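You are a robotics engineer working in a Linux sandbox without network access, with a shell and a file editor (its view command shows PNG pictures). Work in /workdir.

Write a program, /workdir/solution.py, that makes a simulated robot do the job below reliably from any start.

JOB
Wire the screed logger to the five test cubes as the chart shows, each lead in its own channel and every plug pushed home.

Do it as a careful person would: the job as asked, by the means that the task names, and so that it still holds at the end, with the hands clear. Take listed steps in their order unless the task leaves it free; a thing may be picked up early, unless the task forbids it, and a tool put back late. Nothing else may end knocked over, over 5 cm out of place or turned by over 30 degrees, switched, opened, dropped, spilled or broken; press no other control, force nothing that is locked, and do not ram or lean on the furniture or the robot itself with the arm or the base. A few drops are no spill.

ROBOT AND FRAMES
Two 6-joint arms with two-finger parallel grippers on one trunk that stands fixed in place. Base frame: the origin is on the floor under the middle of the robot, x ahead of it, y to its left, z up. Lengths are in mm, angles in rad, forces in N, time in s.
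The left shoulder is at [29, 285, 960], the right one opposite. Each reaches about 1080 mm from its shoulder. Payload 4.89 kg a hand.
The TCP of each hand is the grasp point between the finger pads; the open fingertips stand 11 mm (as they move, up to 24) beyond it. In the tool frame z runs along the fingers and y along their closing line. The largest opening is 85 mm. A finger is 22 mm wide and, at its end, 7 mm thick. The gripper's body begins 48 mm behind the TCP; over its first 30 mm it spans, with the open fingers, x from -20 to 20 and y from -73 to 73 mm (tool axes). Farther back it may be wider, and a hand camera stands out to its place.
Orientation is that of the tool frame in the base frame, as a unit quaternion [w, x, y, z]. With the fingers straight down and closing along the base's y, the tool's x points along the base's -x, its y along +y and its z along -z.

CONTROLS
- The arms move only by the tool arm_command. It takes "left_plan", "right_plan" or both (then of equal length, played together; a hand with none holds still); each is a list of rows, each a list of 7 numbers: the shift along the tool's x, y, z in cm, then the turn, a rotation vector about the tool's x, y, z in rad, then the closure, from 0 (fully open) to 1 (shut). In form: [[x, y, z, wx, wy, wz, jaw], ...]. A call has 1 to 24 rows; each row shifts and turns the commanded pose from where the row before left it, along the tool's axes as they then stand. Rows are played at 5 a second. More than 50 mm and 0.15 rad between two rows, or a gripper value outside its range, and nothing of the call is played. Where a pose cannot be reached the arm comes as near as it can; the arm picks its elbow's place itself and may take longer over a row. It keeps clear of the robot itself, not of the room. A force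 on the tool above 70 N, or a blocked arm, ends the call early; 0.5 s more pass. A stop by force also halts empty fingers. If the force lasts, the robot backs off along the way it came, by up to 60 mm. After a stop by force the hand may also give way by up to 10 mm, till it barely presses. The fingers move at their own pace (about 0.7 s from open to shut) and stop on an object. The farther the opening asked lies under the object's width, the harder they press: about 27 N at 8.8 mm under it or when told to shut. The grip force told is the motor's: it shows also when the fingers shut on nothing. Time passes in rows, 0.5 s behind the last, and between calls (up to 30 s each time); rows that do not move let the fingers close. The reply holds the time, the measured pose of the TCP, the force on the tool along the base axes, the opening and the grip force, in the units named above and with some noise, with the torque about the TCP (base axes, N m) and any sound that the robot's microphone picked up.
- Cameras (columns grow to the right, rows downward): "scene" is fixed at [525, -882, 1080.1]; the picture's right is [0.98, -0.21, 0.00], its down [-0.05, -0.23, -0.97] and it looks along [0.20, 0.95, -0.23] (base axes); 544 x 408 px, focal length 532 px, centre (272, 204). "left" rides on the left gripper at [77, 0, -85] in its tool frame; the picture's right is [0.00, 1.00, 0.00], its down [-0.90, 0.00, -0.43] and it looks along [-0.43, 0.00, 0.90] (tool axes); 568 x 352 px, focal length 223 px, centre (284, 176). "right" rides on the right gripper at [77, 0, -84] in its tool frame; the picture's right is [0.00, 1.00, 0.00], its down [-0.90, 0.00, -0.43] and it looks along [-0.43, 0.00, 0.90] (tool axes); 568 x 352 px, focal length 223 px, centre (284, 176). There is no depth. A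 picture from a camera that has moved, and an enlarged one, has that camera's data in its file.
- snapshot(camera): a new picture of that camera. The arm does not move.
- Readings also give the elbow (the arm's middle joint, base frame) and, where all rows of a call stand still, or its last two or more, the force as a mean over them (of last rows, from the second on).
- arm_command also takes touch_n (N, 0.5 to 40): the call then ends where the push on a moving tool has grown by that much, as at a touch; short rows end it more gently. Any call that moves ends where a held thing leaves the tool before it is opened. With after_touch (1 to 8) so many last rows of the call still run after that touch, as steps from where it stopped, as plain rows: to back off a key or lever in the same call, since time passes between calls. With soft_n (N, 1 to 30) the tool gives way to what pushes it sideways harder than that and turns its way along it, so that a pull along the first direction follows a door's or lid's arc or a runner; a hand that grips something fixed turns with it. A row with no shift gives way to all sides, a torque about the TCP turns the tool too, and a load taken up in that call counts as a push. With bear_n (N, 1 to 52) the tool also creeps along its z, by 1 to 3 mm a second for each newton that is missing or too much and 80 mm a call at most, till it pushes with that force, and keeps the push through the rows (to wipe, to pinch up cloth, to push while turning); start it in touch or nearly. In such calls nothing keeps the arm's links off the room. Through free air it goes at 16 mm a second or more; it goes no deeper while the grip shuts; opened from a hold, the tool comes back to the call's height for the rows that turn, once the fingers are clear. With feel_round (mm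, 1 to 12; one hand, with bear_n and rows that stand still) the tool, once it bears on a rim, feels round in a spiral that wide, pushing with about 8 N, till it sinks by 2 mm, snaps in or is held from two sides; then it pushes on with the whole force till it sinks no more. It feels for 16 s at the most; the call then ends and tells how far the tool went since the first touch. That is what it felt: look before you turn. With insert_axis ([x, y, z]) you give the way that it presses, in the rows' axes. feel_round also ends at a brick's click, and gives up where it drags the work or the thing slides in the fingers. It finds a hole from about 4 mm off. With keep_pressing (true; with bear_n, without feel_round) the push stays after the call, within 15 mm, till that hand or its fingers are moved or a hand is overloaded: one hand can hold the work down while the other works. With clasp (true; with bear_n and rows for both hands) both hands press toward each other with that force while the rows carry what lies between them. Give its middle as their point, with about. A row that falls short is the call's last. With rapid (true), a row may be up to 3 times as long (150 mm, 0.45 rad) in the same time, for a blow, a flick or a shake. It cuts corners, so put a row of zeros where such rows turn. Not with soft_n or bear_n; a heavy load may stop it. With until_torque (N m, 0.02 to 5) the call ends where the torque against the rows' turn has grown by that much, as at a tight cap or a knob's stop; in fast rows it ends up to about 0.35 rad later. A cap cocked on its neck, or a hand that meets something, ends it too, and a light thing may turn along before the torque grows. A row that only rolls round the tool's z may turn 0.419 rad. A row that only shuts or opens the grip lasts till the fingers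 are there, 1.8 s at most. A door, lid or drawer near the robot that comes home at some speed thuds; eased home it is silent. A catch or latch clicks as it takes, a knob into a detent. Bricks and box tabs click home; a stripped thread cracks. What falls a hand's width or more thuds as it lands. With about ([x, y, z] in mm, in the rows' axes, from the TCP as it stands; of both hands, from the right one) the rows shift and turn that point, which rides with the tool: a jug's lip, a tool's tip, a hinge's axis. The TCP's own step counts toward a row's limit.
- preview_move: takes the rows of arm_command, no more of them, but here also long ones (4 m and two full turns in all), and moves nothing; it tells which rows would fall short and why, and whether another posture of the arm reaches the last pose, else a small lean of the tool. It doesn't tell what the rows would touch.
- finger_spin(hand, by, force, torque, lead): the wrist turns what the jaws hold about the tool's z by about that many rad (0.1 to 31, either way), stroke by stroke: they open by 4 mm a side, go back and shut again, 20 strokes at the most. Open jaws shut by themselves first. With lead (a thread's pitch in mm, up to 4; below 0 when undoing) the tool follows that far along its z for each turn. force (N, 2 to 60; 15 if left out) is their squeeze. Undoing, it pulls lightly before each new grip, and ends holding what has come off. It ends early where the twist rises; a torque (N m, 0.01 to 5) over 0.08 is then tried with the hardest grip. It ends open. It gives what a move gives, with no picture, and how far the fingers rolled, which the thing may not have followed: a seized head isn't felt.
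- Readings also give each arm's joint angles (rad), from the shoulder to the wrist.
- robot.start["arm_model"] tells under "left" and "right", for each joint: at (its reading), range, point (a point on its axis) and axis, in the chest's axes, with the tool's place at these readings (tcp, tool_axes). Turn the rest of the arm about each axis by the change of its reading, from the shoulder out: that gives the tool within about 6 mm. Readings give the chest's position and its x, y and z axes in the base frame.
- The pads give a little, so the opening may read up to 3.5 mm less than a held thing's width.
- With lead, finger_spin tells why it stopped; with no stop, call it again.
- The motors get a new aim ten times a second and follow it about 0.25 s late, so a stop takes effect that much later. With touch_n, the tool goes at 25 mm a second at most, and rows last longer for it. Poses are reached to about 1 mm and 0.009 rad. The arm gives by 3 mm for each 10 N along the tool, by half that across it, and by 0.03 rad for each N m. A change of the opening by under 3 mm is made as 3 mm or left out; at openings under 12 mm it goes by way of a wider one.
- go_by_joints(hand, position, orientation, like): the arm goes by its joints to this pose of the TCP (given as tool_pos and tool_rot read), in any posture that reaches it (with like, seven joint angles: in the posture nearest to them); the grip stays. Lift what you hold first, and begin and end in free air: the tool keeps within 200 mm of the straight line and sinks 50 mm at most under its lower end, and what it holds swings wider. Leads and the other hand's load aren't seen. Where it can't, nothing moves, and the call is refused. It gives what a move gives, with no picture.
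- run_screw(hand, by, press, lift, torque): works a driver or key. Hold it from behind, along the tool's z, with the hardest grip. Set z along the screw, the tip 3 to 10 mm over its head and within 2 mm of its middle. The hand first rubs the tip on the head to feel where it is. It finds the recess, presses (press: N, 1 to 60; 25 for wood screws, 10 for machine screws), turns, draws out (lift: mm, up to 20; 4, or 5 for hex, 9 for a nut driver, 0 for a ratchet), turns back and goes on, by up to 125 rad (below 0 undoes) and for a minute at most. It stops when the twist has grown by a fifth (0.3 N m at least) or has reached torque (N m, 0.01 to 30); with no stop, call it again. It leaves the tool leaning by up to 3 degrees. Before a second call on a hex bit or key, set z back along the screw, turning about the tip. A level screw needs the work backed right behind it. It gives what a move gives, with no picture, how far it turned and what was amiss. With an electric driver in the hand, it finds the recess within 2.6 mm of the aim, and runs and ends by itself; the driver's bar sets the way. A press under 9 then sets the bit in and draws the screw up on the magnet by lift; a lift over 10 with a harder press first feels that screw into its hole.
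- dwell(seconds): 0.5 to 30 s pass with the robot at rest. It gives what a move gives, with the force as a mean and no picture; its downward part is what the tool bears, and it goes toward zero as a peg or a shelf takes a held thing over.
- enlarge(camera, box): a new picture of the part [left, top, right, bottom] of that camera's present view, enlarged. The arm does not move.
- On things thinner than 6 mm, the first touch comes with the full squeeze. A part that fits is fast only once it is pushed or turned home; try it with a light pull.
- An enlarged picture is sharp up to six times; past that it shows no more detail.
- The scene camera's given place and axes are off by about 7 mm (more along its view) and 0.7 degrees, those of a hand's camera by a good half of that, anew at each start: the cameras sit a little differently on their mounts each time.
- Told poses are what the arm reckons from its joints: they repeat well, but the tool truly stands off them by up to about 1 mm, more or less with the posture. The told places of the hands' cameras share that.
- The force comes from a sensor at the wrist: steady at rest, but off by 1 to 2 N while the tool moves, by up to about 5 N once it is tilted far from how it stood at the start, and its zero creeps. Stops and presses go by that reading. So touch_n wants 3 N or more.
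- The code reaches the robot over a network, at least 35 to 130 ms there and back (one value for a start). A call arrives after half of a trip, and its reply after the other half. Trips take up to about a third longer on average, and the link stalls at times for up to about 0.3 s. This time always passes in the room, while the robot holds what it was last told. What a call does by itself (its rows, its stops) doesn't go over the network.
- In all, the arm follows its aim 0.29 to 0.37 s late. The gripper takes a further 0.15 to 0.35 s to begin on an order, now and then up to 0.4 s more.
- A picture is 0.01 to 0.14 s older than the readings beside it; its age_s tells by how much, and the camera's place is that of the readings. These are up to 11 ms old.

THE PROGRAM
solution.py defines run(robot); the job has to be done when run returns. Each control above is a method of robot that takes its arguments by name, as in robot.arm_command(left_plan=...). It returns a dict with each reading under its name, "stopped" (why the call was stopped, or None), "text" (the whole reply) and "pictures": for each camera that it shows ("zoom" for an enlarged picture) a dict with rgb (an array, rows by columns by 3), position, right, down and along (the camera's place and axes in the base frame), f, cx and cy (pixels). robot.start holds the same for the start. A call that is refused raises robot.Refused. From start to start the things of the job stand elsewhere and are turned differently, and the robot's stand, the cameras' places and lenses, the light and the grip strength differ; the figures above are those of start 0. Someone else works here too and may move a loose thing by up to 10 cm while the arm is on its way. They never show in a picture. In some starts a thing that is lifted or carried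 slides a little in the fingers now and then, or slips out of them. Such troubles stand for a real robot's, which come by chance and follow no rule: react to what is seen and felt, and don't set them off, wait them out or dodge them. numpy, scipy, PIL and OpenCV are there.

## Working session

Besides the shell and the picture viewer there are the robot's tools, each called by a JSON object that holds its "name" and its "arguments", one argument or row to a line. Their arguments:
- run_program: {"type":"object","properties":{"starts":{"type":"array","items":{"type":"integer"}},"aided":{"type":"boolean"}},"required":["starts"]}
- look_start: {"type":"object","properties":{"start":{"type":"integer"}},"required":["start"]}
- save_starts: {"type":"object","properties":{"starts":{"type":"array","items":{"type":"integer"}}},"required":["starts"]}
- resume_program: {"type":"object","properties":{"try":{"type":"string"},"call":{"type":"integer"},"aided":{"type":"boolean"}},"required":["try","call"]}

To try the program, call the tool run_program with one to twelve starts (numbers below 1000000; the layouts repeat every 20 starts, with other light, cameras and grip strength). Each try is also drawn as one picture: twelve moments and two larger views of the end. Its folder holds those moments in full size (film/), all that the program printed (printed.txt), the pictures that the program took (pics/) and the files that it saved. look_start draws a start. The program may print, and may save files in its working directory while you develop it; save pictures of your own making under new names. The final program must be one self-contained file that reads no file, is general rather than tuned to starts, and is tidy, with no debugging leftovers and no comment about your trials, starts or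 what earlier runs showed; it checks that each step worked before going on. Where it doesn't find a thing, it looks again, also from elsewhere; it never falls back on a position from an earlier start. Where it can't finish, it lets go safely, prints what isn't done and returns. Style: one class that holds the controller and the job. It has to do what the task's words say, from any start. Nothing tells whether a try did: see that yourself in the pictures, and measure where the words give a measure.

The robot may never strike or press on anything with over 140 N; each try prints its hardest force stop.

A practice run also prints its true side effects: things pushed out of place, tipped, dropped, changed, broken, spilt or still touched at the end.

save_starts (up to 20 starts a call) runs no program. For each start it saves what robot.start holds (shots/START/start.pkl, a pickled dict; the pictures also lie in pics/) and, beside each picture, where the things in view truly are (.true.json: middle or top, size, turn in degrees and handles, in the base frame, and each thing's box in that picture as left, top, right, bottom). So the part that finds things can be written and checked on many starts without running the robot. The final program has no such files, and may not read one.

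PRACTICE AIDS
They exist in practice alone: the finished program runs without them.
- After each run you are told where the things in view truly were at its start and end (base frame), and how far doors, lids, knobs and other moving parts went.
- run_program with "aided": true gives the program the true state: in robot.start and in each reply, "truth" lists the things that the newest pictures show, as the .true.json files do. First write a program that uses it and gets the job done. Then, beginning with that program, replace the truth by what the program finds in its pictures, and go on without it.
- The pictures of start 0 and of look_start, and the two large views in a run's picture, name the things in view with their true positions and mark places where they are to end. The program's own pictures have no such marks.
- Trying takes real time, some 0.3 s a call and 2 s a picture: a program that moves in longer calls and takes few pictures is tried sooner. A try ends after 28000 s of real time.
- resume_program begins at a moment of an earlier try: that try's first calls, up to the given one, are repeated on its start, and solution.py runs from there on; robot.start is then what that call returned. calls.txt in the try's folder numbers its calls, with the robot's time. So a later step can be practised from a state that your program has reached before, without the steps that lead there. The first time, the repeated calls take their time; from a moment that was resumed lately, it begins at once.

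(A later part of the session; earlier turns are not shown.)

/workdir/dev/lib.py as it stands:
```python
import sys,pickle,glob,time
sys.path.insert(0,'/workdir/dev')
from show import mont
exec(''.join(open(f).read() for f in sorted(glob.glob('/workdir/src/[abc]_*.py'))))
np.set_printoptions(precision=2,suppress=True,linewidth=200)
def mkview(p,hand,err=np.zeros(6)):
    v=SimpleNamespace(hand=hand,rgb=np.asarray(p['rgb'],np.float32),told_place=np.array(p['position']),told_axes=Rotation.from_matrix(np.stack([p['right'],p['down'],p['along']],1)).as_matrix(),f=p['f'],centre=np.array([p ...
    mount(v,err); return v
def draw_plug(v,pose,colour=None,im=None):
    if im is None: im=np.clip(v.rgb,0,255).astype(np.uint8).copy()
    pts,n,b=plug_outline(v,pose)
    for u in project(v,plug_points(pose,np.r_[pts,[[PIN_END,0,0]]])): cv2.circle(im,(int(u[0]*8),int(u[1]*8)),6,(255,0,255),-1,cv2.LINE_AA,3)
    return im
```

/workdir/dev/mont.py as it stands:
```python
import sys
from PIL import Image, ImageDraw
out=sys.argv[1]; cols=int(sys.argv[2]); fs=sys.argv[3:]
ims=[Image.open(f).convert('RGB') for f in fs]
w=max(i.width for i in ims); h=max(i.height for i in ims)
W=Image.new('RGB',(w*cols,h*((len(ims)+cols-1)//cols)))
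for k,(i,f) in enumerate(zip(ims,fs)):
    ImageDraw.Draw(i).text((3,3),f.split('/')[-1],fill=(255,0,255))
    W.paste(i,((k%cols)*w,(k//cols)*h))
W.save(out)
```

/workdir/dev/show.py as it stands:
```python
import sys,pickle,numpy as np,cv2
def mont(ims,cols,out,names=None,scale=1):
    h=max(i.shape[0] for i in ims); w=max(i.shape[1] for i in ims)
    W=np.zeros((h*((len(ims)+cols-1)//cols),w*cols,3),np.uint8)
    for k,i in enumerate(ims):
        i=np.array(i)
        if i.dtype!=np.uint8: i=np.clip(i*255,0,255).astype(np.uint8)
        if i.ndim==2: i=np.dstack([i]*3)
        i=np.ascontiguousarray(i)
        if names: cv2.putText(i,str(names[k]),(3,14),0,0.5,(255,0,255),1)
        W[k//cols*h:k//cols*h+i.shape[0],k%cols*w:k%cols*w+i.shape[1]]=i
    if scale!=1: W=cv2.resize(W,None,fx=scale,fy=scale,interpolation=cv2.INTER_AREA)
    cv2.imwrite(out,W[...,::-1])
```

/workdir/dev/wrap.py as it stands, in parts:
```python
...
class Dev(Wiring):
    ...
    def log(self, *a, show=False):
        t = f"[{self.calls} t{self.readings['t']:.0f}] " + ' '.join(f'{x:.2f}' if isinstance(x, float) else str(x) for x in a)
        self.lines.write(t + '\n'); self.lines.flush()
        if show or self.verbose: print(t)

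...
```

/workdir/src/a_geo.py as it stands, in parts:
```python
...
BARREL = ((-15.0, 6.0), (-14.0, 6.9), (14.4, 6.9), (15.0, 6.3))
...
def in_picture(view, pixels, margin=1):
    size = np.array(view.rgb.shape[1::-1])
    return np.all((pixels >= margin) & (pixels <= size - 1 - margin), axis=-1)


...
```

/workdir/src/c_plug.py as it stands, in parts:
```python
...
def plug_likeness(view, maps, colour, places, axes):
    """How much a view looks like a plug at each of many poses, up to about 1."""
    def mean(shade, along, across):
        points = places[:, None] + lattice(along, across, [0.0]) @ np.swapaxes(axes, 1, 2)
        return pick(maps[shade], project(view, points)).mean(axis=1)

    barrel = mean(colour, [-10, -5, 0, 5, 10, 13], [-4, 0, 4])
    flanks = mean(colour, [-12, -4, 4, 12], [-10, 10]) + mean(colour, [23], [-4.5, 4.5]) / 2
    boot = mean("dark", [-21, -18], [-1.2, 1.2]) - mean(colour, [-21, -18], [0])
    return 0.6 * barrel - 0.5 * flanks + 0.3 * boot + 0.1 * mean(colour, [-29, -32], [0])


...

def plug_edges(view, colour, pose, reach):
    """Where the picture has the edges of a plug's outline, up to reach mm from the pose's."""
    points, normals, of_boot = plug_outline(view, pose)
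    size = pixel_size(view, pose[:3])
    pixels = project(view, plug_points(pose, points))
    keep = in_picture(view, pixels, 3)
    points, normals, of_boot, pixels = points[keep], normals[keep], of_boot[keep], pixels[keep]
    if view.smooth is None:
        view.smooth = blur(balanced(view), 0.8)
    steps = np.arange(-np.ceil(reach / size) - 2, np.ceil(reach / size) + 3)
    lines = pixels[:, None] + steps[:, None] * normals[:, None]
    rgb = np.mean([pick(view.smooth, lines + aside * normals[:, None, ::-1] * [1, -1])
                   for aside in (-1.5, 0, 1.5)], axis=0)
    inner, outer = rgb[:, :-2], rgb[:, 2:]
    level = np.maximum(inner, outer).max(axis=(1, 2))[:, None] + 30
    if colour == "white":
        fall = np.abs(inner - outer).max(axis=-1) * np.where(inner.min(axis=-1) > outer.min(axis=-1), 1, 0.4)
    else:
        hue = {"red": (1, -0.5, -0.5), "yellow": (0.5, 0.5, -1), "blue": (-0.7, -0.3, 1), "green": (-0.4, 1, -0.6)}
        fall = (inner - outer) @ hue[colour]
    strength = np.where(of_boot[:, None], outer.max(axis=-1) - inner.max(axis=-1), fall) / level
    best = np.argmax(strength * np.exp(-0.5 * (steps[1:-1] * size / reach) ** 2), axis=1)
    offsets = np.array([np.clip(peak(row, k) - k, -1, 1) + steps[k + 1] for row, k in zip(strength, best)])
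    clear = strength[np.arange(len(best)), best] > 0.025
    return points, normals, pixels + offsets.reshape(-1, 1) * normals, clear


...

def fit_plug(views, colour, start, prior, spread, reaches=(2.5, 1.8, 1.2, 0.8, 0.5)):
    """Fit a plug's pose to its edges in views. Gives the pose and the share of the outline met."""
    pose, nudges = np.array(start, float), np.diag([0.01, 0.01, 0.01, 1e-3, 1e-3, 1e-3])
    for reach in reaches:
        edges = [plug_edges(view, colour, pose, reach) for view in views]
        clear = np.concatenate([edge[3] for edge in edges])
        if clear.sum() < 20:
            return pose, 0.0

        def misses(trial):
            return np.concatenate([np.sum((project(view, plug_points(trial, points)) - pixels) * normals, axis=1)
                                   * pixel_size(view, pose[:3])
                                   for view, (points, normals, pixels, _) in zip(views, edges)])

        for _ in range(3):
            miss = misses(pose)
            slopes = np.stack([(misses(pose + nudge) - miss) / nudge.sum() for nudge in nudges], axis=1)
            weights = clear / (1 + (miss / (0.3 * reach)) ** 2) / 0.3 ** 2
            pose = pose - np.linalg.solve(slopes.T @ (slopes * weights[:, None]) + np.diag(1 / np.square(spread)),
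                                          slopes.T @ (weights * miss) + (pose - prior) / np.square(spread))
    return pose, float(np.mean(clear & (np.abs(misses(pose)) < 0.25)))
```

{"name": "run_program", "arguments": {
  "starts": [0],
  "aided": true
}}

```text
start 0: the program ran to its end; ended at 985 s after 583 calls; force stops 0; side effects: none; picture: runs/009_start0/film.png
truly, at the start (base frame, mm): red lead middle [640.0, 94.0, 744.0]; red plug middle [742.0, 112.0, 747.0], turned -93.0 degrees; red plug middle [734.0, 55.0, 747.0], turned -98.0 degrees; yellow lead middle [682.0, 192.0, 743.0]; yellow plug middle [760.0, 259.0, 747.0], turned -66.0 degrees; yellow plug middle [784.0, 205.0, 747.0], turned -67.0 degrees; blue lead middle [626.0, -318.0, 744.0]; blue plug middle [724.0, -285.0, 747.0], turned -87.0 degrees; blue plug middle [725.0, -345.0, 747.0], turned -89.0 degrees; green lead middle [679.0, -63.0, 743.0]; green plug middle [781.0, -50.0, 747.0], turned -99.0 degrees; green plug middle [771.0, -109.0, 747.0], turned -99.0 degrees; white lead middle [660.0, -231.0, 743.0]; white plug middle [749.0, -178.0, 747.0], turned -76.0 degrees; white plug middle [763.0, -236.0, 747.0], turned -76.0 degrees
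truly, at the end (base frame, mm): red lead middle [749.0, 74.0, 760.0]; red plug middle [825.0, 201.0, 775.0], turned -89.0 degrees; red plug middle [825.0, -14.0, 775.0], turned -90.0 degrees; yellow lead middle [761.0, 24.0, 769.0]; yellow plug middle [825.0, 123.0, 775.0], turned -89.0 degrees; yellow plug middle [826.0, -52.0, 775.0], turned -91.0 degrees; blue lead middle [737.0, -205.0, 760.0]; blue plug middle [826.0, -90.0, 775.0], turned -90.0 degrees; blue plug middle [826.0, -318.0, 775.0], turned -91.0 degrees; green lead middle [729.0, -55.0, 754.0]; green plug middle [826.0, 45.0, 775.0], turned -89.0 degrees; green plug middle [826.0, -128.0, 775.0], turned -91.0 degrees; white lead middle [729.0, -196.0, 755.0]; white plug middle [825.0, -166.0, 775.0], turned -90.0 degrees; white plug middle [826.0, -226.0, 775.0], turned -90.0 degrees; dark stain pot middle [663.0, 515.0, 763.0], turned -90.0 degrees
e-est [ 3.3  0.4 -2.7  0.  90. ]
[459 t785] hole by [-0.  -0.2  8.4] vs survey [-2.8 -0.4  2. ] score 0.96
[471 t801] held [-2.4 -0.5 17.1] d [ 0.   0.4 -0.1] ang [ 0.2 -0.6] 0.98 met 0.68 36 true-est [ 4.6 -0.1 -4.1  0.  90. ]
[471 t801] hole by [ 0.  -0.8  7.8] vs survey [-3.  -0.1  2.1] score 0.96
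[477 t813] inserted blue heard: snap
[486 t832] SOCKET green home -> empty 0.44 0.63 -0.88
[486 t832] state hhhhhheheh y0.93/0.25/48 g0.66/0.05/171
[487 t832] hand right 0.24 green [ 796.  -112.3  746.9] 171.00 -> [ 838.6 -128.4  774.8]
[493 t843] plug [ 780.  -132.8  758.9] [-179.8   10.9] 0.99 met 0.16 clutter 0.03 true [ 824. -128.  775.   -1.   90.]
[493 t843] SETBACK green the green plug is not where it was seen
Trying again: the green plug is not where it was seen.
[507 t860] SOCKET white home -> empty 0.49 0.20 -1.70
[507 t860] SOCKET blue home -> empty 0.50 0.29 -0.49
[507 t860] SOCKET red home -> empty 0.45 0.17 2.44
[507 t860] SOCKET blue home -> empty 0.26 0.08 -0.58
[507 t860] SOCKET white home -> empty 0.22 0.08 -0.09
[507 t860] state hhheeeeeee r0.64/0.23/177 y0.93/0.27/48 b0.76/0.00/171 b0.78/0.00/-177 g0.67/0.17/-180 w0.77/0.01/-93 w0.77/0.03/54
[513 t860] hand left 0.48 white [ 613.9 -389.7  746.9] -93.00 -> [ 838.2 -226.9  775. ]
[518 t869] SETBACK white the white plug is not where it was seen
Trying again: the white plug is not where it was seen.
[533 t889] state hhheheeeee r0.63/0.02/171 y0.93/0.25/48 b0.76/0.01/-180 g0.67/0.07/177 w0.78/0.11/-6 w0.80/0.02/-138
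[534 t889] hand right 0.24 red [796.8 -25.5 746.9] 171.00 -> [838.3 -13.9 774.9]
[540 t900] plug [819.5 -12.3 754. ] [-0.6 -2. ] 1.13 met 0.54 clutter 0.01 true [823. -14. 775.  -1.  90.]
[540 t900] SETBACK red the red plug is not where it was seen
Trying again: the red plug is not where it was seen.
[549 t918] state hhhhhhehhh y0.94/0.24/48
[550 t918] hand left 0.24 yellow [778.  191.9 746.9] 48.00 -> [838.4 -52.2 774.8]
[555 t924] plug [777.3 192.2 747.9] [51.8  1.1] 1.01 met 0.90 clutter 0.37 true [777.8 192.4 747.   52.   90. ]
[559 t934] grip miss(tool) [-1.5 -0.3 -3.5] op 13.90 force 26.90
[562 t948] held [ 3.8  0.6 26.8] d [4.7 0.6 2.5] ang [  3.5 -23. ] 0.98 met 0.83 1 true-est [ 3.1 -0.5 -3.7  3.  67. ]
[565 t952] held [ 3.9  0.8 27.6] d [0.2 0.2 0.8] ang [ 0.2 -0.2] 1.00 met 0.78 1 true-est [ 3.6 -1.2 -0.8  0.  90. ]
[565 t952] hole by [ 0.  -0.   7.7] vs survey [-3.   0.5  0.7] score 0.94
[574 t967] inserted yellow heard: snap
[583 t985] END hhhhhhhhhh setbacks 4 real 492
```

```bash
cd /workdir/runs/009_start0; grep -v '^ ' log.txt | grep -v get_clear | cut -c1-190 | head -75; ls | head -30
```

```text
[48 t62] cal face 838.36 bench 739.91 y0 -90.39
[52 t69] cube [837.4 202.  774.9] yaw 0.13 dx -0.91
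[55 t71] cube [837.5 124.1 774.9] yaw 0.07 dx -0.82
[58 t74] cube [837.5  46.2 775. ] yaw 0.10 dx -0.81
[62 t82] cube [ 838.2 -226.9  775. ] yaw 0.07 dx -0.17
[65 t85] cube [ 836. -315.  775.] yaw -5.28 dx -2.34
[72 t97] cube [ 838.8 -318.4  775. ] yaw -0.01 dx 0.45
[76 t102] chart rygwbrybgw
[85 t118] state eeeeeeeeee r0.97/0.00/-9 r0.98/0.02/-3 y1.00/0.01/21 y0.97/0.01/27 b0.92/0.00/0 b0.96/0.04/3 g0.97/0.00/-12 g0.93/0.00/-9 w1.00/0.01/15 w1.00/0.01/18
[86 t118] hand right 0.24 white [ 746.8 -176.5  746.9] 18.00 -> [ 838.6 -166.7  774.9]
[91 t127] plug [ 746.  -179.4  748.5] [14.   1.5] 1.02 met 0.98 clutter 0.01 true [ 747.1 -178.5  747.    14.    90. ]
[96 t138] grip miss(tool) [-0.3  0.3  0.9] op 13.90 force 27.00
[98 t144] held [-0.5 -1.1 18.3] d [ 1.5 -1.1 -1.6] ang [ 0.4 -1.4] 1.00 met 0.73 36 true-est [ 2.8  0.8 -3.4  0.  89. ]
[101 t148] held [ 0.1 -0.8 17.6] d [ 0.6  0.3 -0.8] ang [ 0.  -0.3] 0.99 met 0.72 36 true-est [ 3.7  0.7 -3.6  0.  90. ]
[101 t148] hole by [ 0.  -0.   7.9] vs survey [-4.3 -0.   2.5] score 0.96
[112 t166] inserted white heard: snap
[121 t183] state eeeeeeeeeh r0.97/0.00/-9 r0.96/0.01/-3 y0.99/0.01/24 y0.93/0.01/27 b0.95/0.00/0 b0.96/0.04/0 g0.97/0.00/-12 g0.92/0.00/-9 w1.00/0.01/18
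[122 t183] hand right 0.24 white [ 765.3 -238.2  746.9] 18.00 -> [ 838.2 -226.9  775. ]
[127 t190] plug [ 764.4 -239.3  747.8] [18.5  1.9] 1.03 met 0.81 clutter 0.01 true [ 765.1 -238.6  747.    18.    90. ]
[132 t200] grip miss(tool) [-0.7  0.  -0. ] op 13.90 force 27.00
[134 t206] held [-0.1 -0.4 18.5] d [ 1.6 -0.4 -2.3] ang [ 0.1 -2. ] 1.00 met 0.70 36 true-est [ 2.7  0.  -3.6  0.  88. ]
[137 t210] held [ 0.3 -1.1 17.7] d [ 0.4 -0.6 -0.9] ang [ 0.2 -0.5] 0.99 met 0.73 36 true-est [ 3.4  0.1 -3.   0.  90. ]
[137 t210] hole by [-0.   0.3  8.5] vs survey [-3.6  0.1  2.2] score 0.97
[148 t229] inserted white heard: snap
[157 t246] state eeeheeeeeh r0.97/0.00/-9 r0.96/0.02/-3 y0.99/0.01/24 y0.94/0.01/27 b0.94/0.00/0 b0.96/0.03/3 g0.96/0.00/-12 g0.92/0.00/-9
[158 t246] hand right 0.24 green [ 770.  -107.8  746.9] -12.00 -> [ 838.6 -128.4  774.8]
[163 t253] plug [ 768.6 -108.9  748.2] [-9.   1.4] 1.01 met 0.92 clutter 0.01 true [ 769.  -108.7  747.    -9.    90. ]
[168 t264] grip miss(tool) [-0.3  0.7  1.4] op 13.90 force 26.80
[170 t270] held [-0.6 -0.7 17.9] d [ 1.4 -0.7 -1.6] ang [-0.3 -1.1] 1.01 met 0.69 36 true-est [ 1.6  0.1 -2.1  0.  89. ]
[173 t274] held [ 0.3 -0.7 17.1] d [ 0.9 -0.  -0.8] ang [-0.1 -0.5] 1.00 met 0.73 36 true-est [ 3.7  0.2 -3.4  0.  90. ]
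[173 t274] hole by [ 0.  -1.   8.9] vs survey [-3.3 -0.8  2.2] score 0.96
[180 t288] inserted green heard: snap
[189 t304] state eeeheeeeeh r0.97/0.00/-9 r0.96/0.01/-3 y0.99/0.01/24 y0.96/0.01/27 b0.94/0.00/0 b0.97/0.02/3 g0.66/0.02/-180 g0.88/0.00/3
[190 t304] hand right 0.24 blue [ 723.1 -345.4  746.9] 0.00 -> [ 838.8 -318.4  775. ]
[195 t311] plug [ 723.  -345.3  748.7] [1.1 1.3] 1.01 met 0.93 clutter 0.01 true [ 723. -345.  747.    1.   90.]
[198 t319] grip miss(tool) [0.1 0.3 1.8] op 13.90 force 27.00
[200 t327] held [-1.3 -0.8 17.9] d [ 1.4 -0.8 -1.1] ang [-0.  -0.9] 1.00 met 0.65 36 true-est [ 2.2  0.2 -3.1  0.  89. ]
[203 t331] held [-1.4 -1.  18.2] d [-0.2 -0.2  0.3] ang [-0.4  1.4] 0.99 met 0.67 36 true-est [ 2.2  0.6 -1.8  0.  90. ]
[203 t331] hole by [0.  0.5 7.9] vs survey [-2.1  0.2  1.5] score 0.98
[215 t347] held [-1.  -0.8 17.5] d [ 0.4  0.2 -0.6] ang [ 0.3 -1.3] 1.01 met 0.66 36 true-est [ 2.2  0.1 -2.   1.  88. ]
[215 t347] hole by [-0.  -0.1  8.2] vs survey [-2.4  0.3  1.7] score 0.98
[224 t360] held [-0.4 -0.9 17.2] d [ 0.6 -0.1 -0.4] ang [ 0.5 -0.7] 0.99 met 0.66 36 true-est [ 4.   0.3 -3.4  1.  90. ]
[224 t360] hole by [-0.  -0.2  8.3] vs survey [-3.   0.2  1.9] score 0.97
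[235 t378] inserted blue heard: snap
[244 t394] state eeehheeeeh r0.97/0.00/-9 r0.96/0.01/-3 y1.00/0.01/21 y0.97/0.01/27 b0.95/0.02/9 g0.70/0.04/6 g0.88/0.00/3
[245 t394] hand right 0.24 blue [ 738.8 -276.   746.9] 9.00 -> [838.5 -90.4 774.8]
[250 t401] plug [ 738.3 -275.6  748.4] [7.2 1.6] 1.01 met 0.97 clutter 0.01 true [ 739.  -275.2  747.     7.    90. ]
[253 t410] grip miss(tool) [-1.4 -0.5  1.7] op 13.90 force 26.30
[256 t423] held [-0.5 -0.8 18.1] d [ 0.7 -0.8 -0.9] ang [ 0.3 -0.8] 1.01 met 0.69 36 true-est [ 1.5  0.1 -1.6  1.  89. ]
[259 t427] held [ 0.2 -0.6 17.3] d [ 0.6  0.2 -0.8] ang [ 0.3 -0.6] 1.00 met 0.71 36 true-est [ 2.6 -0.  -2.7  0.  90. ]
[259 t427] hole by [ 0.  -1.2  8.3] vs survey [-3.1 -0.6  1.9] score 0.96
[271 t443] held [ 0.2 -0.7 17.1] d [ 0.1 -0.1 -0.2] ang [-0.4  0.4] 1.00 met 0.69 36 true-est [ 2.9  0.6 -3.   0.  91. ]
[271 t443] hole by [-0.  -0.2  8.6] vs survey [-3.4 -0.7  2. ] score 0.96
[283 t459] held [ 0.1 -0.7 16.9] d [-0.1 -0.  -0.2] ang [ 0.2 -0. ] 1.00 met 0.71 36 true-est [ 3.4  0.3 -3.5  0.  91. ]
[283 t459] hole by [ 0.  -0.8  8.7] vs survey [-3.5 -0.6  2.2] score 0.96
[292 t472] SETBACK blue the pin did not go in
[305 t500] state eeehheeeeh r0.97/0.00/-9 r0.97/0.02/-3 y1.00/0.01/24 y0.96/0.01/27 b0.96/0.16/45 g0.69/0.07/9 g0.89/0.03/9
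[306 t500] hand left 0.24 red [731.7  55.8 746.9] -9.00 -> [838.3 -13.9 774.9]
[311 t508] plug [731.6  55.9 747.6] [-7.9  1.5] 1.01 met 0.92 clutter 0.00 true [732.   55.3 747.   -8.   90. ]
[316 t519] grip miss(tool) [-0.7 -0.6  0.3] op 13.90 force 27.10
[318 t527] held [-0.1  0.  19. ] d [ 1.7  0.  -1.5] ang [-0.4 -1. ] 1.00 met 0.77 1 true-est [ 1.6 -0.6 -2.2  0.  89. ]
[321 t531] held [ 0.6 -0.1 18.6] d [ 0.6 -0.1 -0.4] ang [ 0.3 -0.5] 1.00 met 0.77 1 true-est [ 3.  -0.1 -1.5  0.  89. ]
[321 t531] hole by [ 0.  -0.5  7.9] vs survey [-3.3 -0.3  1.2] score 0.97
[332 t548] inserted red heard: snap
[341 t565] state eeehhheeeh r0.96/0.00/36 y0.99/0.01/24 y0.95/0.01/27 b0.96/0.18/45 g0.71/0.04/6 g0.87/0.35/9
[342 t565] hand left 0.24 red [745.5 108.  746.9] 36.00 -> [837.4 202.  774.9]
[347 t572] plug [745.8 107.6 747.9] [36.   1.2] 1.01 met 0.98 clutter 0.00 true [746.4 107.8 747.   36.   90. ]
[352 t583] grip miss(tool) [-0.4  0.1 -0.2] op 13.90 force 26.60
[354 t592] held [-0.9 -0.2 19.9] d [ 1.3 -0.2 -1.1] ang [ 0.6 -1. ] 1.00 met 0.75 36 true-est [ 2.2 -0.  -1.3  1.  89. ]
[357 t596] held [-0.5 -0.5 19.1] d [ 0.4 -0.3 -0.8] ang [-0.3  0.4] 1.01 met 0.68 36 true-est [ 2.   0.  -1.6  0.  90. ]
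[357 t596] hole by [-0.   0.1  7.3] vs survey [-1.8 -0.   1.3] score 0.98
[368 t615] inserted red heard: snap
[377 t632] state heehhheeeh y0.65/0.02/33 y0.96/0.01/27 b0.96/0.16/45 g0.70/0.06/9 g0.86/0.03/9
[378 t632] hand left 0.24 yellow [759.  260.3 746.9] 27.00 -> [837.5 124.1 774.9]
[383 t638] plug [757.8 258.5 747.8] [23.9  1.3] 1.01 met 0.95 clutter 0.01 true [758.2 258.2 747.   24.   90. ]
calls.txt
d001_chart.jpg
d002_top.jpg
d003_top.jpg
d004_near.jpg
d005_near.jpg
d006_held.jpg
d007_held.jpg
d008_rim.jpg
d009_top.jpg
d010_top.jpg
d011_near.jpg
d012_near.jpg
d013_held.jpg
d014_held.jpg
d015_rim.jpg
d016_top.jpg
d017_top.jpg
d018_near.jpg
d019_near.jpg
d020_held.jpg
d021_held.jpg
d022_rim.jpg
d023_top.jpg
d024_top.jpg
d025_near.jpg
d026_near.jpg
d027_held.jpg
d028_held.jpg
d029_rim.jpg
```

View /workdir/runs/009_start0/film.png

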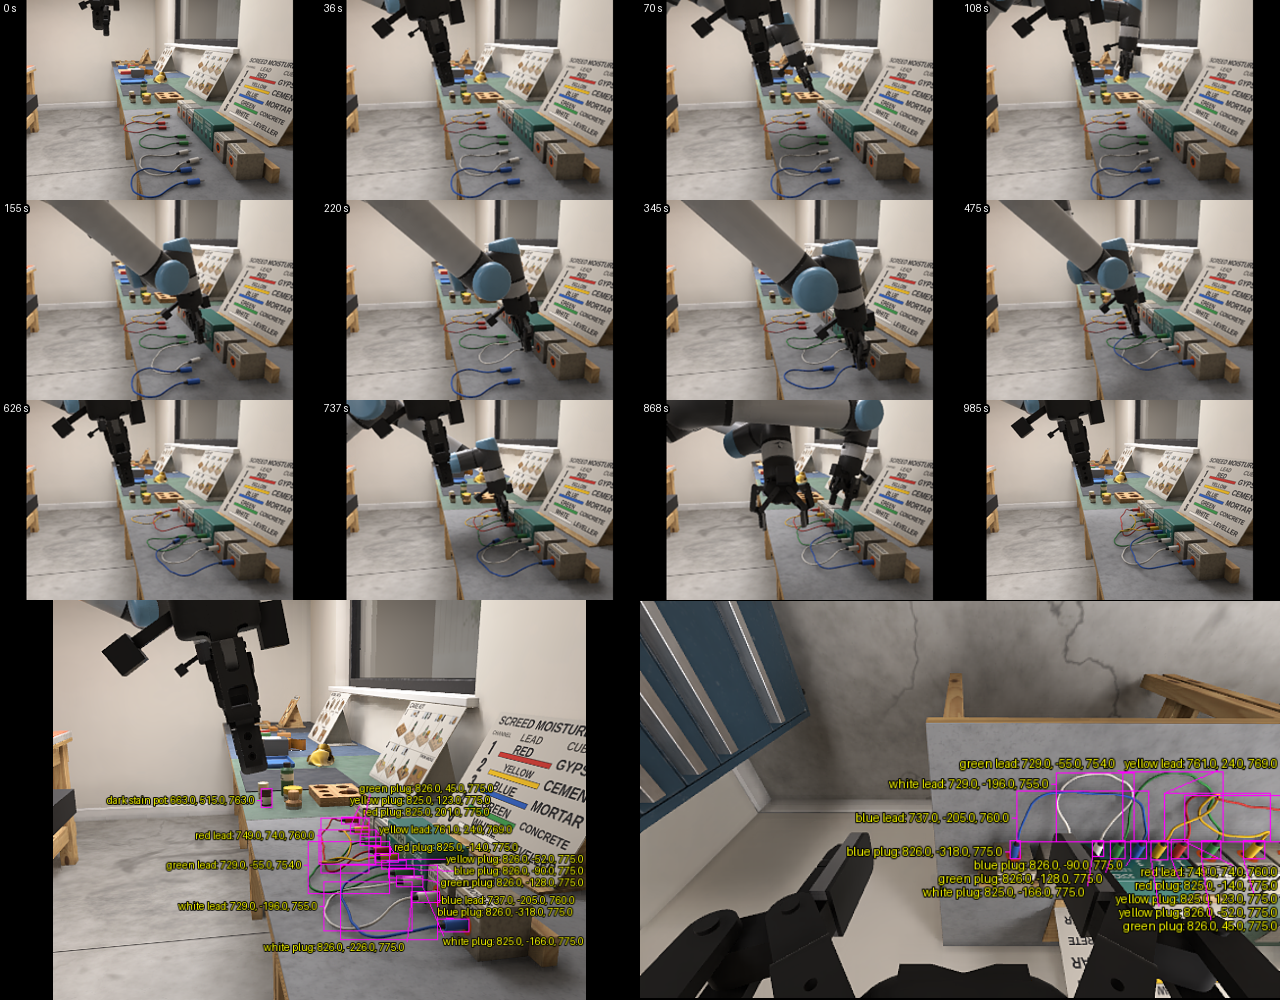

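```bash
cd /workdir/runs/009_start0; awk '/^\[200 /,/^\[235 /' log.txt | grep -v look | cut -c1-170; awk '/^\[259 /,/^\[292 /' log.txt | grep -v look | cut -c1-170; python ../../dev/mont.py /workdir/tmp/v.png 3 d006_held.jpg d007_held.jpg d008_rim.jpg d027_held.jpg d028_held.jpg d029_rim.jpg d02[34]_top.jpg d025_near.jpg d026_near.jpg $(ls d*_top.jpg | tail -2)
```

```text
[200 t327] held [-1.3 -0.8 17.9] d [ 1.4 -0.8 -1.1] ang [-0.  -0.9] 1.00 met 0.65 36 true-est [ 2.2  0.2 -3.1  0.  89. ]
   201 t329.1 right n=4 {'touch_n': 4} pos [799.7, -317.9, 785.8] F [-0.9, -0.1, -0.3] op 13.9  
   202 t331.2 right n=17 {'touch_n': 3} pos [801.9, -317.5, 785.1] F [-1.8, -0.3, -0.1] op 13.9 stopped in row 7 (right hand): the force on the tool changed 
[203 t331] held [-1.4 -1.  18.2] d [-0.2 -0.2  0.3] ang [-0.4  1.4] 0.99 met 0.67 36 true-est [ 2.2  0.6 -1.8  0.  90. ]
[203 t331] hole by [0.  0.5 7.9] vs survey [-2.1  0.2  1.5] score 0.98
   204 t333.1 right n=3 {} pos [799.4, -318.0, 785.1] F [-0.9, -0.2, -0.2] op 13.9  
   205 t334.7 right n=4 {} pos [799.5, -317.1, 793.2] F [-1.2, -0.3, -0.6] op 13.9  
   206 t335.8 right n=2 {} pos [799.5, -317.1, 793.1] F [-1.1, -0.3, -0.6] op 13.9  
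   207 t336.9 right n=2 {} pos [800.6, -316.2, 793.1] F [-1.3, -0.2, -0.5] op 13.9  
   208 t338.1 right n=2 {} pos [799.4, -317.2, 793.1] F [-1.0, -0.4, -0.6] op 13.9  
   209 t339.2 right n=2 {} pos [800.4, -317.3, 793.1] F [-1.4, -0.3, -0.1] op 13.9  
   210 t340.4 right n=2 {} pos [799.5, -316.9, 793.2] F [-0.9, -0.4, -0.2] op 13.9  
   211 t342.5 right n=10 {'touch_n': 6} pos [802.7, -317.2, 793.4] F [-1.2, -0.2, -0.3] op 13.9 stopped in row 8 (right hand): the force on the tool changed 
   212 t343.9 right n=3 {} pos [797.8, -317.3, 792.4] F [-0.7, -0.2, -0.3] op 13.9  
   213 t345.2 right n=3 {'touch_n': 4} pos [799.0, -316.7, 786.8] F [-0.8, -0.6, -0.2] op 13.9  
   214 t347.2 right n=18 {'touch_n': 3} pos [802.6, -317.4, 786.2] F [-1.7, -0.3, 0.0] op 13.9 stopped in row 7 (right hand): the force on the tool changed 
[215 t347] held [-1.  -0.8 17.5] d [ 0.4  0.2 -0.6] ang [ 0.3 -1.3] 1.01 met 0.66 36 true-est [ 2.2  0.1 -2.   1.  88. ]
[215 t347] hole by [-0.  -0.1  8.2] vs survey [-2.4  0.3  1.7] score 0.98
   216 t349.2 right n=3 {} pos [800.0, -316.8, 786.5] F [-0.7, -0.2, -0.2] op 13.9  
   217 t350.7 right n=4 {} pos [800.6, -317.8, 794.1] F [-0.6, -0.5, -0.4] op 13.9  
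   218 t351.9 right n=2 {} pos [800.6, -317.7, 794.1] F [-0.7, -0.3, -0.4] op 13.9  
   219 t353.0 right n=2 {} pos [800.6, -317.7, 794.2] F [-0.9, -0.4, -0.6] op 13.9  
   220 t355.5 right n=10 {'touch_n': 6} pos [804.0, -317.7, 794.7] F [-0.8, -0.7, -0.5] op 13.9 stopped in row 9 (right hand): the force on the tool changed 
   221 t356.8 right n=3 {} pos [799.2, -317.9, 794.6] F [-0.8, 0.0, -0.7] op 13.9  
   222 t358.3 right n=4 {'touch_n': 4} pos [799.4, -317.0, 785.5] F [-0.8, -0.4, 0.0] op 13.9  
   223 t360.4 right n=18 {'touch_n': 3} pos [802.2, -317.4, 785.3] F [-1.7, -0.1, 0.1] op 13.9 stopped in row 7 (right hand): the force on the tool changed 
[224 t360] held [-0.4 -0.9 17.2] d [ 0.6 -0.1 -0.4] ang [ 0.5 -0.7] 0.99 met 0.66 36 true-est [ 4.   0.3 -3.4  1.  90. ]
[224 t360] hole by [-0.  -0.2  8.3] vs survey [-3.   0.2  1.9] score 0.97
   225 t362.3 right n=3 {} pos [799.6, -317.0, 785.1] F [-0.7, -0.6, -0.6] op 13.9  
   226 t363.9 right n=4 {} pos [799.4, -317.3, 794.2] F [-0.6, -0.6, -0.4] op 13.9  
   227 t365.0 right n=2 {} pos [800.2, -317.9, 793.3] F [-1.0, -0.2, -0.4] op 13.9  
   228 t366.1 right n=2 {} pos [800.2, -317.5, 794.0] F [-1.1, -0.3, -0.6] op 13.9  
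   229 t367.3 right n=2 {} pos [800.0, -317.7, 793.1] F [-0.6, 0.2, -0.6] op 13.9  
   230 t368.4 right n=2 {} pos [800.0, -317.7, 793.2] F [-0.9, 0.1, -0.4] op 13.9  
   231 t369.5 right n=2 {} pos [800.7, -317.9, 793.8] F [-0.9, -0.2, -0.3] op 13.9  
   232 t372.1 right n=9 {'touch_n': 6} pos [805.6, -317.7, 794.5] F [-4.1, -2.1, 0.3] op 13.9  
   233 t374.8 right n=10 {'touch_n': 26} pos [816.0, -317.8, 794.6] F [-9.9, -1.7, 1.1] op 13.9  heard: snap
   234 t376.8 right n=2 {} pos [816.0, -317.8, 794.6] F [-1.2, 0.0, -0.2] op 22.8  
   235 t378.3 right n=4 {} pos [807.4, -317.4, 837.6] F [-0.9, -0.3, -0.4] op 22.8  
[235 t378] inserted blue heard: snap
[259 t427] held [ 0.2 -0.6 17.3] d [ 0.6  0.2 -0.8] ang [ 0.3 -0.6] 1.00 met 0.71 36 true-est [ 2.6 -0.  -2.7  0.  90. ]
[259 t427] hole by [ 0.  -1.2  8.3] vs survey [-3.1 -0.6  1.9] score 0.96
   260 t429.1 right n=3 {} pos [799.5, -89.0, 785.6] F [-0.7, -0.3, -0.1] op 13.9  
   261 t430.6 right n=4 {} pos [800.2, -91.2, 793.1] F [-1.0, -0.1, -0.9] op 13.9  
   262 t431.8 right n=2 {} pos [800.3, -90.3, 794.1] F [-0.8, -0.3, -0.8] op 13.9  
   263 t432.9 right n=2 {} pos [800.3, -90.3, 794.1] F [-1.1, -0.2, -0.5] op 13.9  
   264 t434.0 right n=2 {} pos [799.6, -90.7, 793.9] F [-0.9, -0.3, -0.5] op 13.9  
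   265 t435.2 right n=2 {} pos [800.3, -91.3, 793.9] F [-0.8, -0.3, -0.1] op 13.9  
   266 t436.3 right n=2 {} pos [800.2, -90.2, 793.5] F [-0.6, -0.4, -0.3] op 13.9  
   267 t438.6 right n=10 {'touch_n': 6} pos [803.3, -90.4, 794.0] F [-1.1, -0.5, -0.5] op 13.9 stopped in row 9 (right hand): the force on the tool changed 
   268 t439.9 right n=3 {} pos [798.4, -89.8, 793.5] F [-0.5, -0.2, -0.3] op 13.9  
   269 t441.4 right n=4 {'touch_n': 4} pos [799.5, -90.2, 784.4] F [-0.7, 0.0, -0.1] op 13.9  
   270 t443.3 right n=19 {'touch_n': 3} pos [801.8, -90.0, 784.6] F [-1.5, -0.2, -0.7] op 13.9 stopped in row 6 (right hand): the force on the tool changed 
[271 t443] held [ 0.2 -0.7 17.1] d [ 0.1 -0.1 -0.2] ang [-0.4  0.4] 1.00 met 0.69 36 true-est [ 2.9  0.6 -3.   0.  91. ]
[271 t443] hole by [-0.  -0.2  8.6] vs survey [-3.4 -0.7  2. ] score 0.96
   272 t445.2 right n=3 {} pos [799.0, -90.7, 784.6] F [-0.9, -0.1, -0.4] op 13.9  
   273 t446.8 right n=4 {} pos [799.5, -89.6, 793.8] F [-0.9, -0.2, -1.0] op 13.9  
   274 t447.9 right n=2 {} pos [800.4, -90.1, 792.5] F [-1.0, -0.3, -0.7] op 13.9  
   275 t449.1 right n=2 {} pos [799.8, -89.7, 793.7] F [-0.9, -0.2, -0.8] op 13.9  
   276 t450.2 right n=2 {} pos [799.5, -90.8, 792.6] F [-1.1, 0.1, -0.7] op 13.9  
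   277 t451.3 right n=2 {} pos [799.5, -89.7, 793.6] F [-0.9, -0.2, -0.9] op 13.9  
   278 t452.4 right n=2 {} pos [800.5, -91.0, 793.6] F [-1.1, -0.2, -0.6] op 13.9  
   279 t454.8 right n=9 {'touch_n': 6} pos [803.0, -90.0, 793.4] F [-1.1, -0.3, -0.2] op 13.9 stopped in row 9 (right hand): the force on the tool changed 
   280 t456.1 right n=3 {} pos [798.3, -90.1, 793.3] F [-0.7, -0.6, -0.4] op 13.9  
   281 t457.7 right n=4 {'touch_n': 4} pos [800.6, -89.5, 784.9] F [-1.0, -0.1, 0.0] op 13.9  
   282 t459.3 right n=17 {'touch_n': 3} pos [801.8, -89.7, 784.6] F [-1.8, 0.0, 0.3] op 13.9 stopped in row 5 (right hand): the force on the tool changed 
[283 t459] held [ 0.1 -0.7 16.9] d [-0.1 -0.  -0.2] ang [ 0.2 -0. ] 1.00 met 0.71 36 true-est [ 3.4  0.3 -3.5  0.  91. ]
[283 t459] hole by [ 0.  -0.8  8.7] vs survey [-3.5 -0.6  2.2] score 0.96
   284 t461.3 right n=3 {} pos [798.9, -89.1, 784.6] F [-0.9, -0.1, -0.3] op 13.9  
   285 t462.9 right n=4 {} pos [800.0, -90.7, 793.7] F [-1.0, 0.1, -0.6] op 13.9  
   286 t464.0 right n=2 {} pos [800.0, -90.7, 793.6] F [-1.1, 0.1, -0.6] op 13.9  
   287 t465.1 right n=2 {} pos [799.4, -90.8, 792.9] F [-0.8, 0.0, -0.6] op 13.9  
   288 t466.3 right n=2 {} pos [799.8, -89.7, 792.9] F [-0.8, -0.3, -0.5] op 13.9  
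   289 t467.4 right n=2 {} pos [799.4, -90.9, 793.8] F [-0.9, -0.5, -0.6] op 13.9  
   290 t468.6 right n=2 {} pos [800.1, -91.2, 793.8] F [-1.0, -0.3, -0.6] op 13.9  
   291 t470.6 right n=9 {'touch_n': 6} pos [803.1, -90.1, 793.2] F [-1.1, -0.8, -0.2] op 13.9 stopped in row 8 (right hand): the force on the tool changed 
   292 t472.0 right n=3 {} pos [798.1, -90.2, 792.8] F [-0.9, -0.4, -0.4] op 13.9  
[292 t472] SETBACK blue the pin did not go in
```

View /workdir/tmp/v.png

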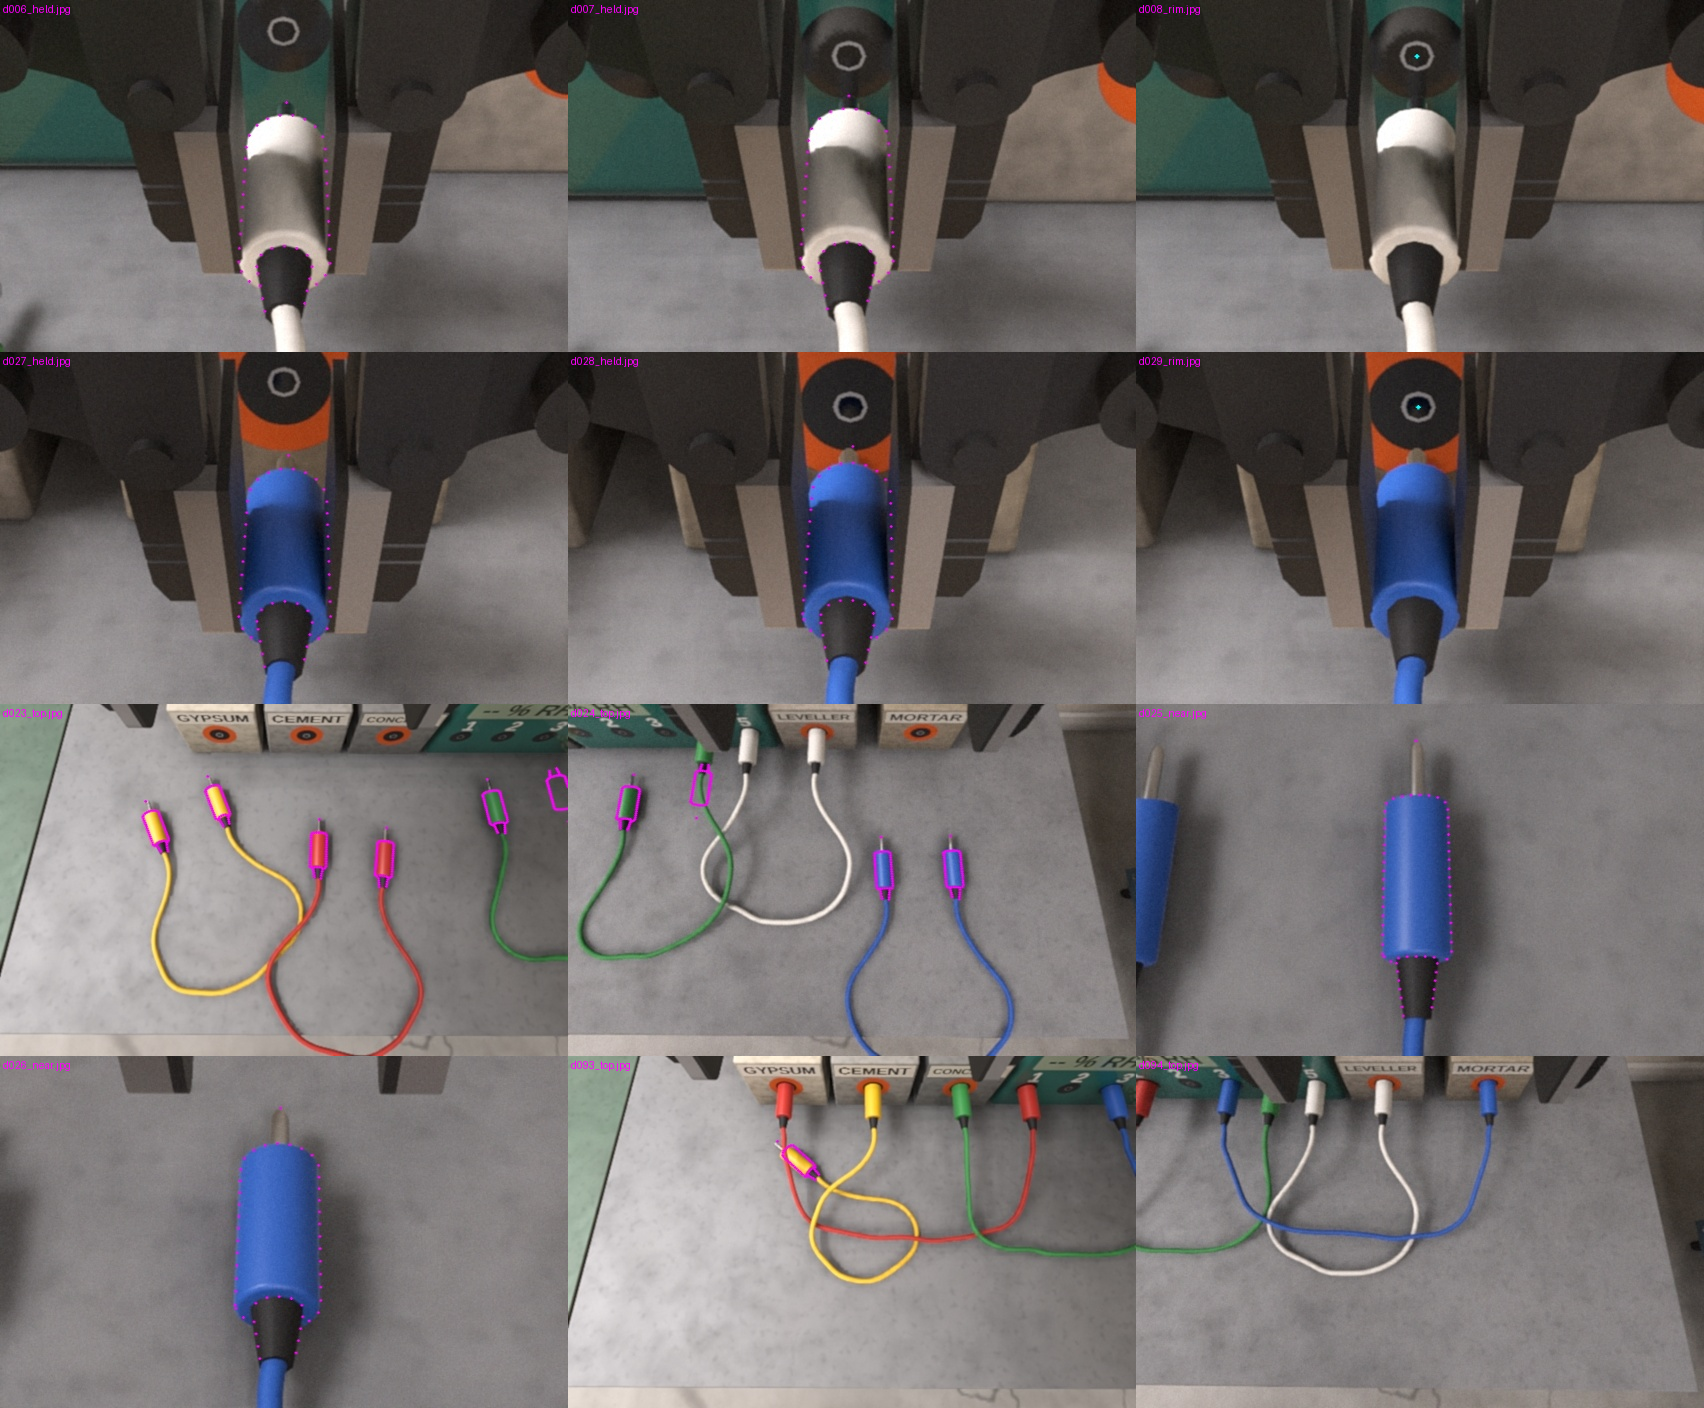

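```bash
cd /workdir/runs/009_start0; ls pics | head -8; ls pics | wc -l; cat pics/$(ls pics | grep json | sed -n 40p); echo; sed -n '96,102p' calls.txt | cut -c1-200; du -sh .; grep -A1 'look 98' log.txt; df -h /workdir | tail -1
```

```text
000_left.json
000_left.png
000_right.json
000_right.png
000_scene.json
000_scene.png
002_left.json
002_left.png
222
{"position": [689.0, 141.5, 1034.8], "right": [-0.0019, 1.0, -0.0001], "down": [0.9467, 0.0019, 0.3221], "along": [0.3221, 0.0005, -0.9467], "f": 316.1, "cx": 276.9, "cy": 249.8, "age_s": 0.035}
96 137.6 s arm_command
97 144.1 s arm_command
98 144.2 s enlarge
99 146.4 s arm_command
100 148.1 s arm_command
101 148.1 s enlarge
102 150.1 s arm_command
38M	.
   look 98 right [-1.122, 4.9938, -0.2754, -0.0019, 0.0042, -0.0051]
[98 t144] held [-0.5 -1.1 18.3] d [ 1.5 -1.1 -1.6] ang [ 0.4 -1.4] 1.00 met 0.73 36 true-est [ 2.8  0.8 -3.4  0.  89. ]
/dev/vda        252G  1.9G   80G   3% /
```

```bash
cd /workdir; python - <<'E'
p='/workdir/src/c_plug.py'; s=open(p).read()
s=s.replace('''def plug_edges(view, colour, pose, reach):
    """Where the picture has the edges of a plug's outline, up to reach mm from the pose's."""
''','''def plug_edges(view, colour, pose, reach, gripped):
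    """Where the picture has the edges of a plug's outline, up to reach mm from the pose's.
    The sides of a gripped barrel are left out, as the pads mirror them."""
''')
s=s.replace('''    keep = in_picture(view, pixels, 3)
''','''    keep = in_picture(view, pixels, 3)
    if gripped:
        keep &= (points[:, 0] < BARREL[1][0] + 0.2) | (points[:, 0] > BARREL[2][0] - 0.2)
''')
s=s.replace('reaches=(2.5, 1.8, 1.2, 0.8, 0.5)):','reaches=(2.5, 1.8, 1.2, 0.8, 0.5), gripped=False):').replace('plug_edges(view, colour, pose, reach) for','plug_edges(view, colour, pose, reach, gripped) for')
s=s.replace('''    barrel = mean(colour, [-10, -5, 0, 5, 10, 13], [-4, 0, 4])
''','''    barrel = np.minimum(*(mean(colour, [-10, -5, 0, 5, 10, 13], [across]) for across in (-3.5, 3.5)))
''')
open(p,'w').write(s)
E
cat >> dev/lib.py <<'E'
import json,re
from PIL import Image
def load_view(run,n):
    f=[x for x in glob.glob(f'{run}/pics/{n:03d}_*.json') if 'true' not in x][0]
    p=json.load(open(f)); p['rgb']=np.array(Image.open(f[:-4]+'png').convert('RGB'))
    m=re.search(rf'look {n} (\w+) (\[.*\])',open(run+'/log.txt').read())
    return mkview(p,m[1],np.array(json.loads(m[2])))
def nums(s): return np.array([float(x) for x in re.findall(r'-?\d+\.?\d*',s)])
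E
cd dev; cat > t5.py <<'E'
from lib import *
run='/workdir/runs/009_start0'; ims=[]
L=open(run+'/log.txt').read().splitlines()
for i,l in enumerate(L):
    if '] hand ' in l: col=l.split()[5]
    if ' pos [' in l: tcp=nums(l.split('pos')[1])[:3]
    if '] held' in l:
        n=int(nums(l)[0]); v=load_view(run,n)
        C=np.array([[0,1,0],[-.9025,0,-.4308],[-.4308,0,.9025]]).T
        A=v.told_axes@C.T
        x=nums(l.split('held')[1]); off=x[:3]; true=tcp+A@off+nums(l.split('true-est')[1])[:3]
        prior=np.r_[tcp+A@[-2,0,20],0,0,1]
        if x[7]<-10: continue
        p,q=fit_plug([v],col,prior,prior,[4,2,2,.02,.08,.02],gripped=True)
        print(n,col,v.hand,(p[:3]-tcp)@A,np.degrees(p[3:5]),round(p[5],3),round(q,2),'true-est',true-p[:3])
        im=draw_plug(v,p)[::-1,::-1]; ims.append(im[:,190:390])
mont(ims[::2],8,'/workdir/tmp/v.png')
E
python t5.py
```

```text
98 white right [-2. -0. 20.] [0. 0.] 1.0 0.0 true-est [ 1.52 -0.29 -1.52]Traceback (most recent call last):
  File "/workdir/dev/t5.py", line 8, in <module>
    n=int(nums(l)[0]); v=load_view(run,n)
                         ~~~~~~~~~^^^^^^^
  File "/workdir/dev/lib.py", line 17, in load_view
    f=[x for x in glob.glob(f'{run}/pics/{n:03d}_*.json') if 'true' not in x][0]
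      ~~~~~~~~~~~~~~~~~~~~~~~~~~~~~~~~~~~~~~~~~~~~~~~~~~~~~~~~~~~~~~~~~~~~~~~^^^
IndexError: list index out of range
```

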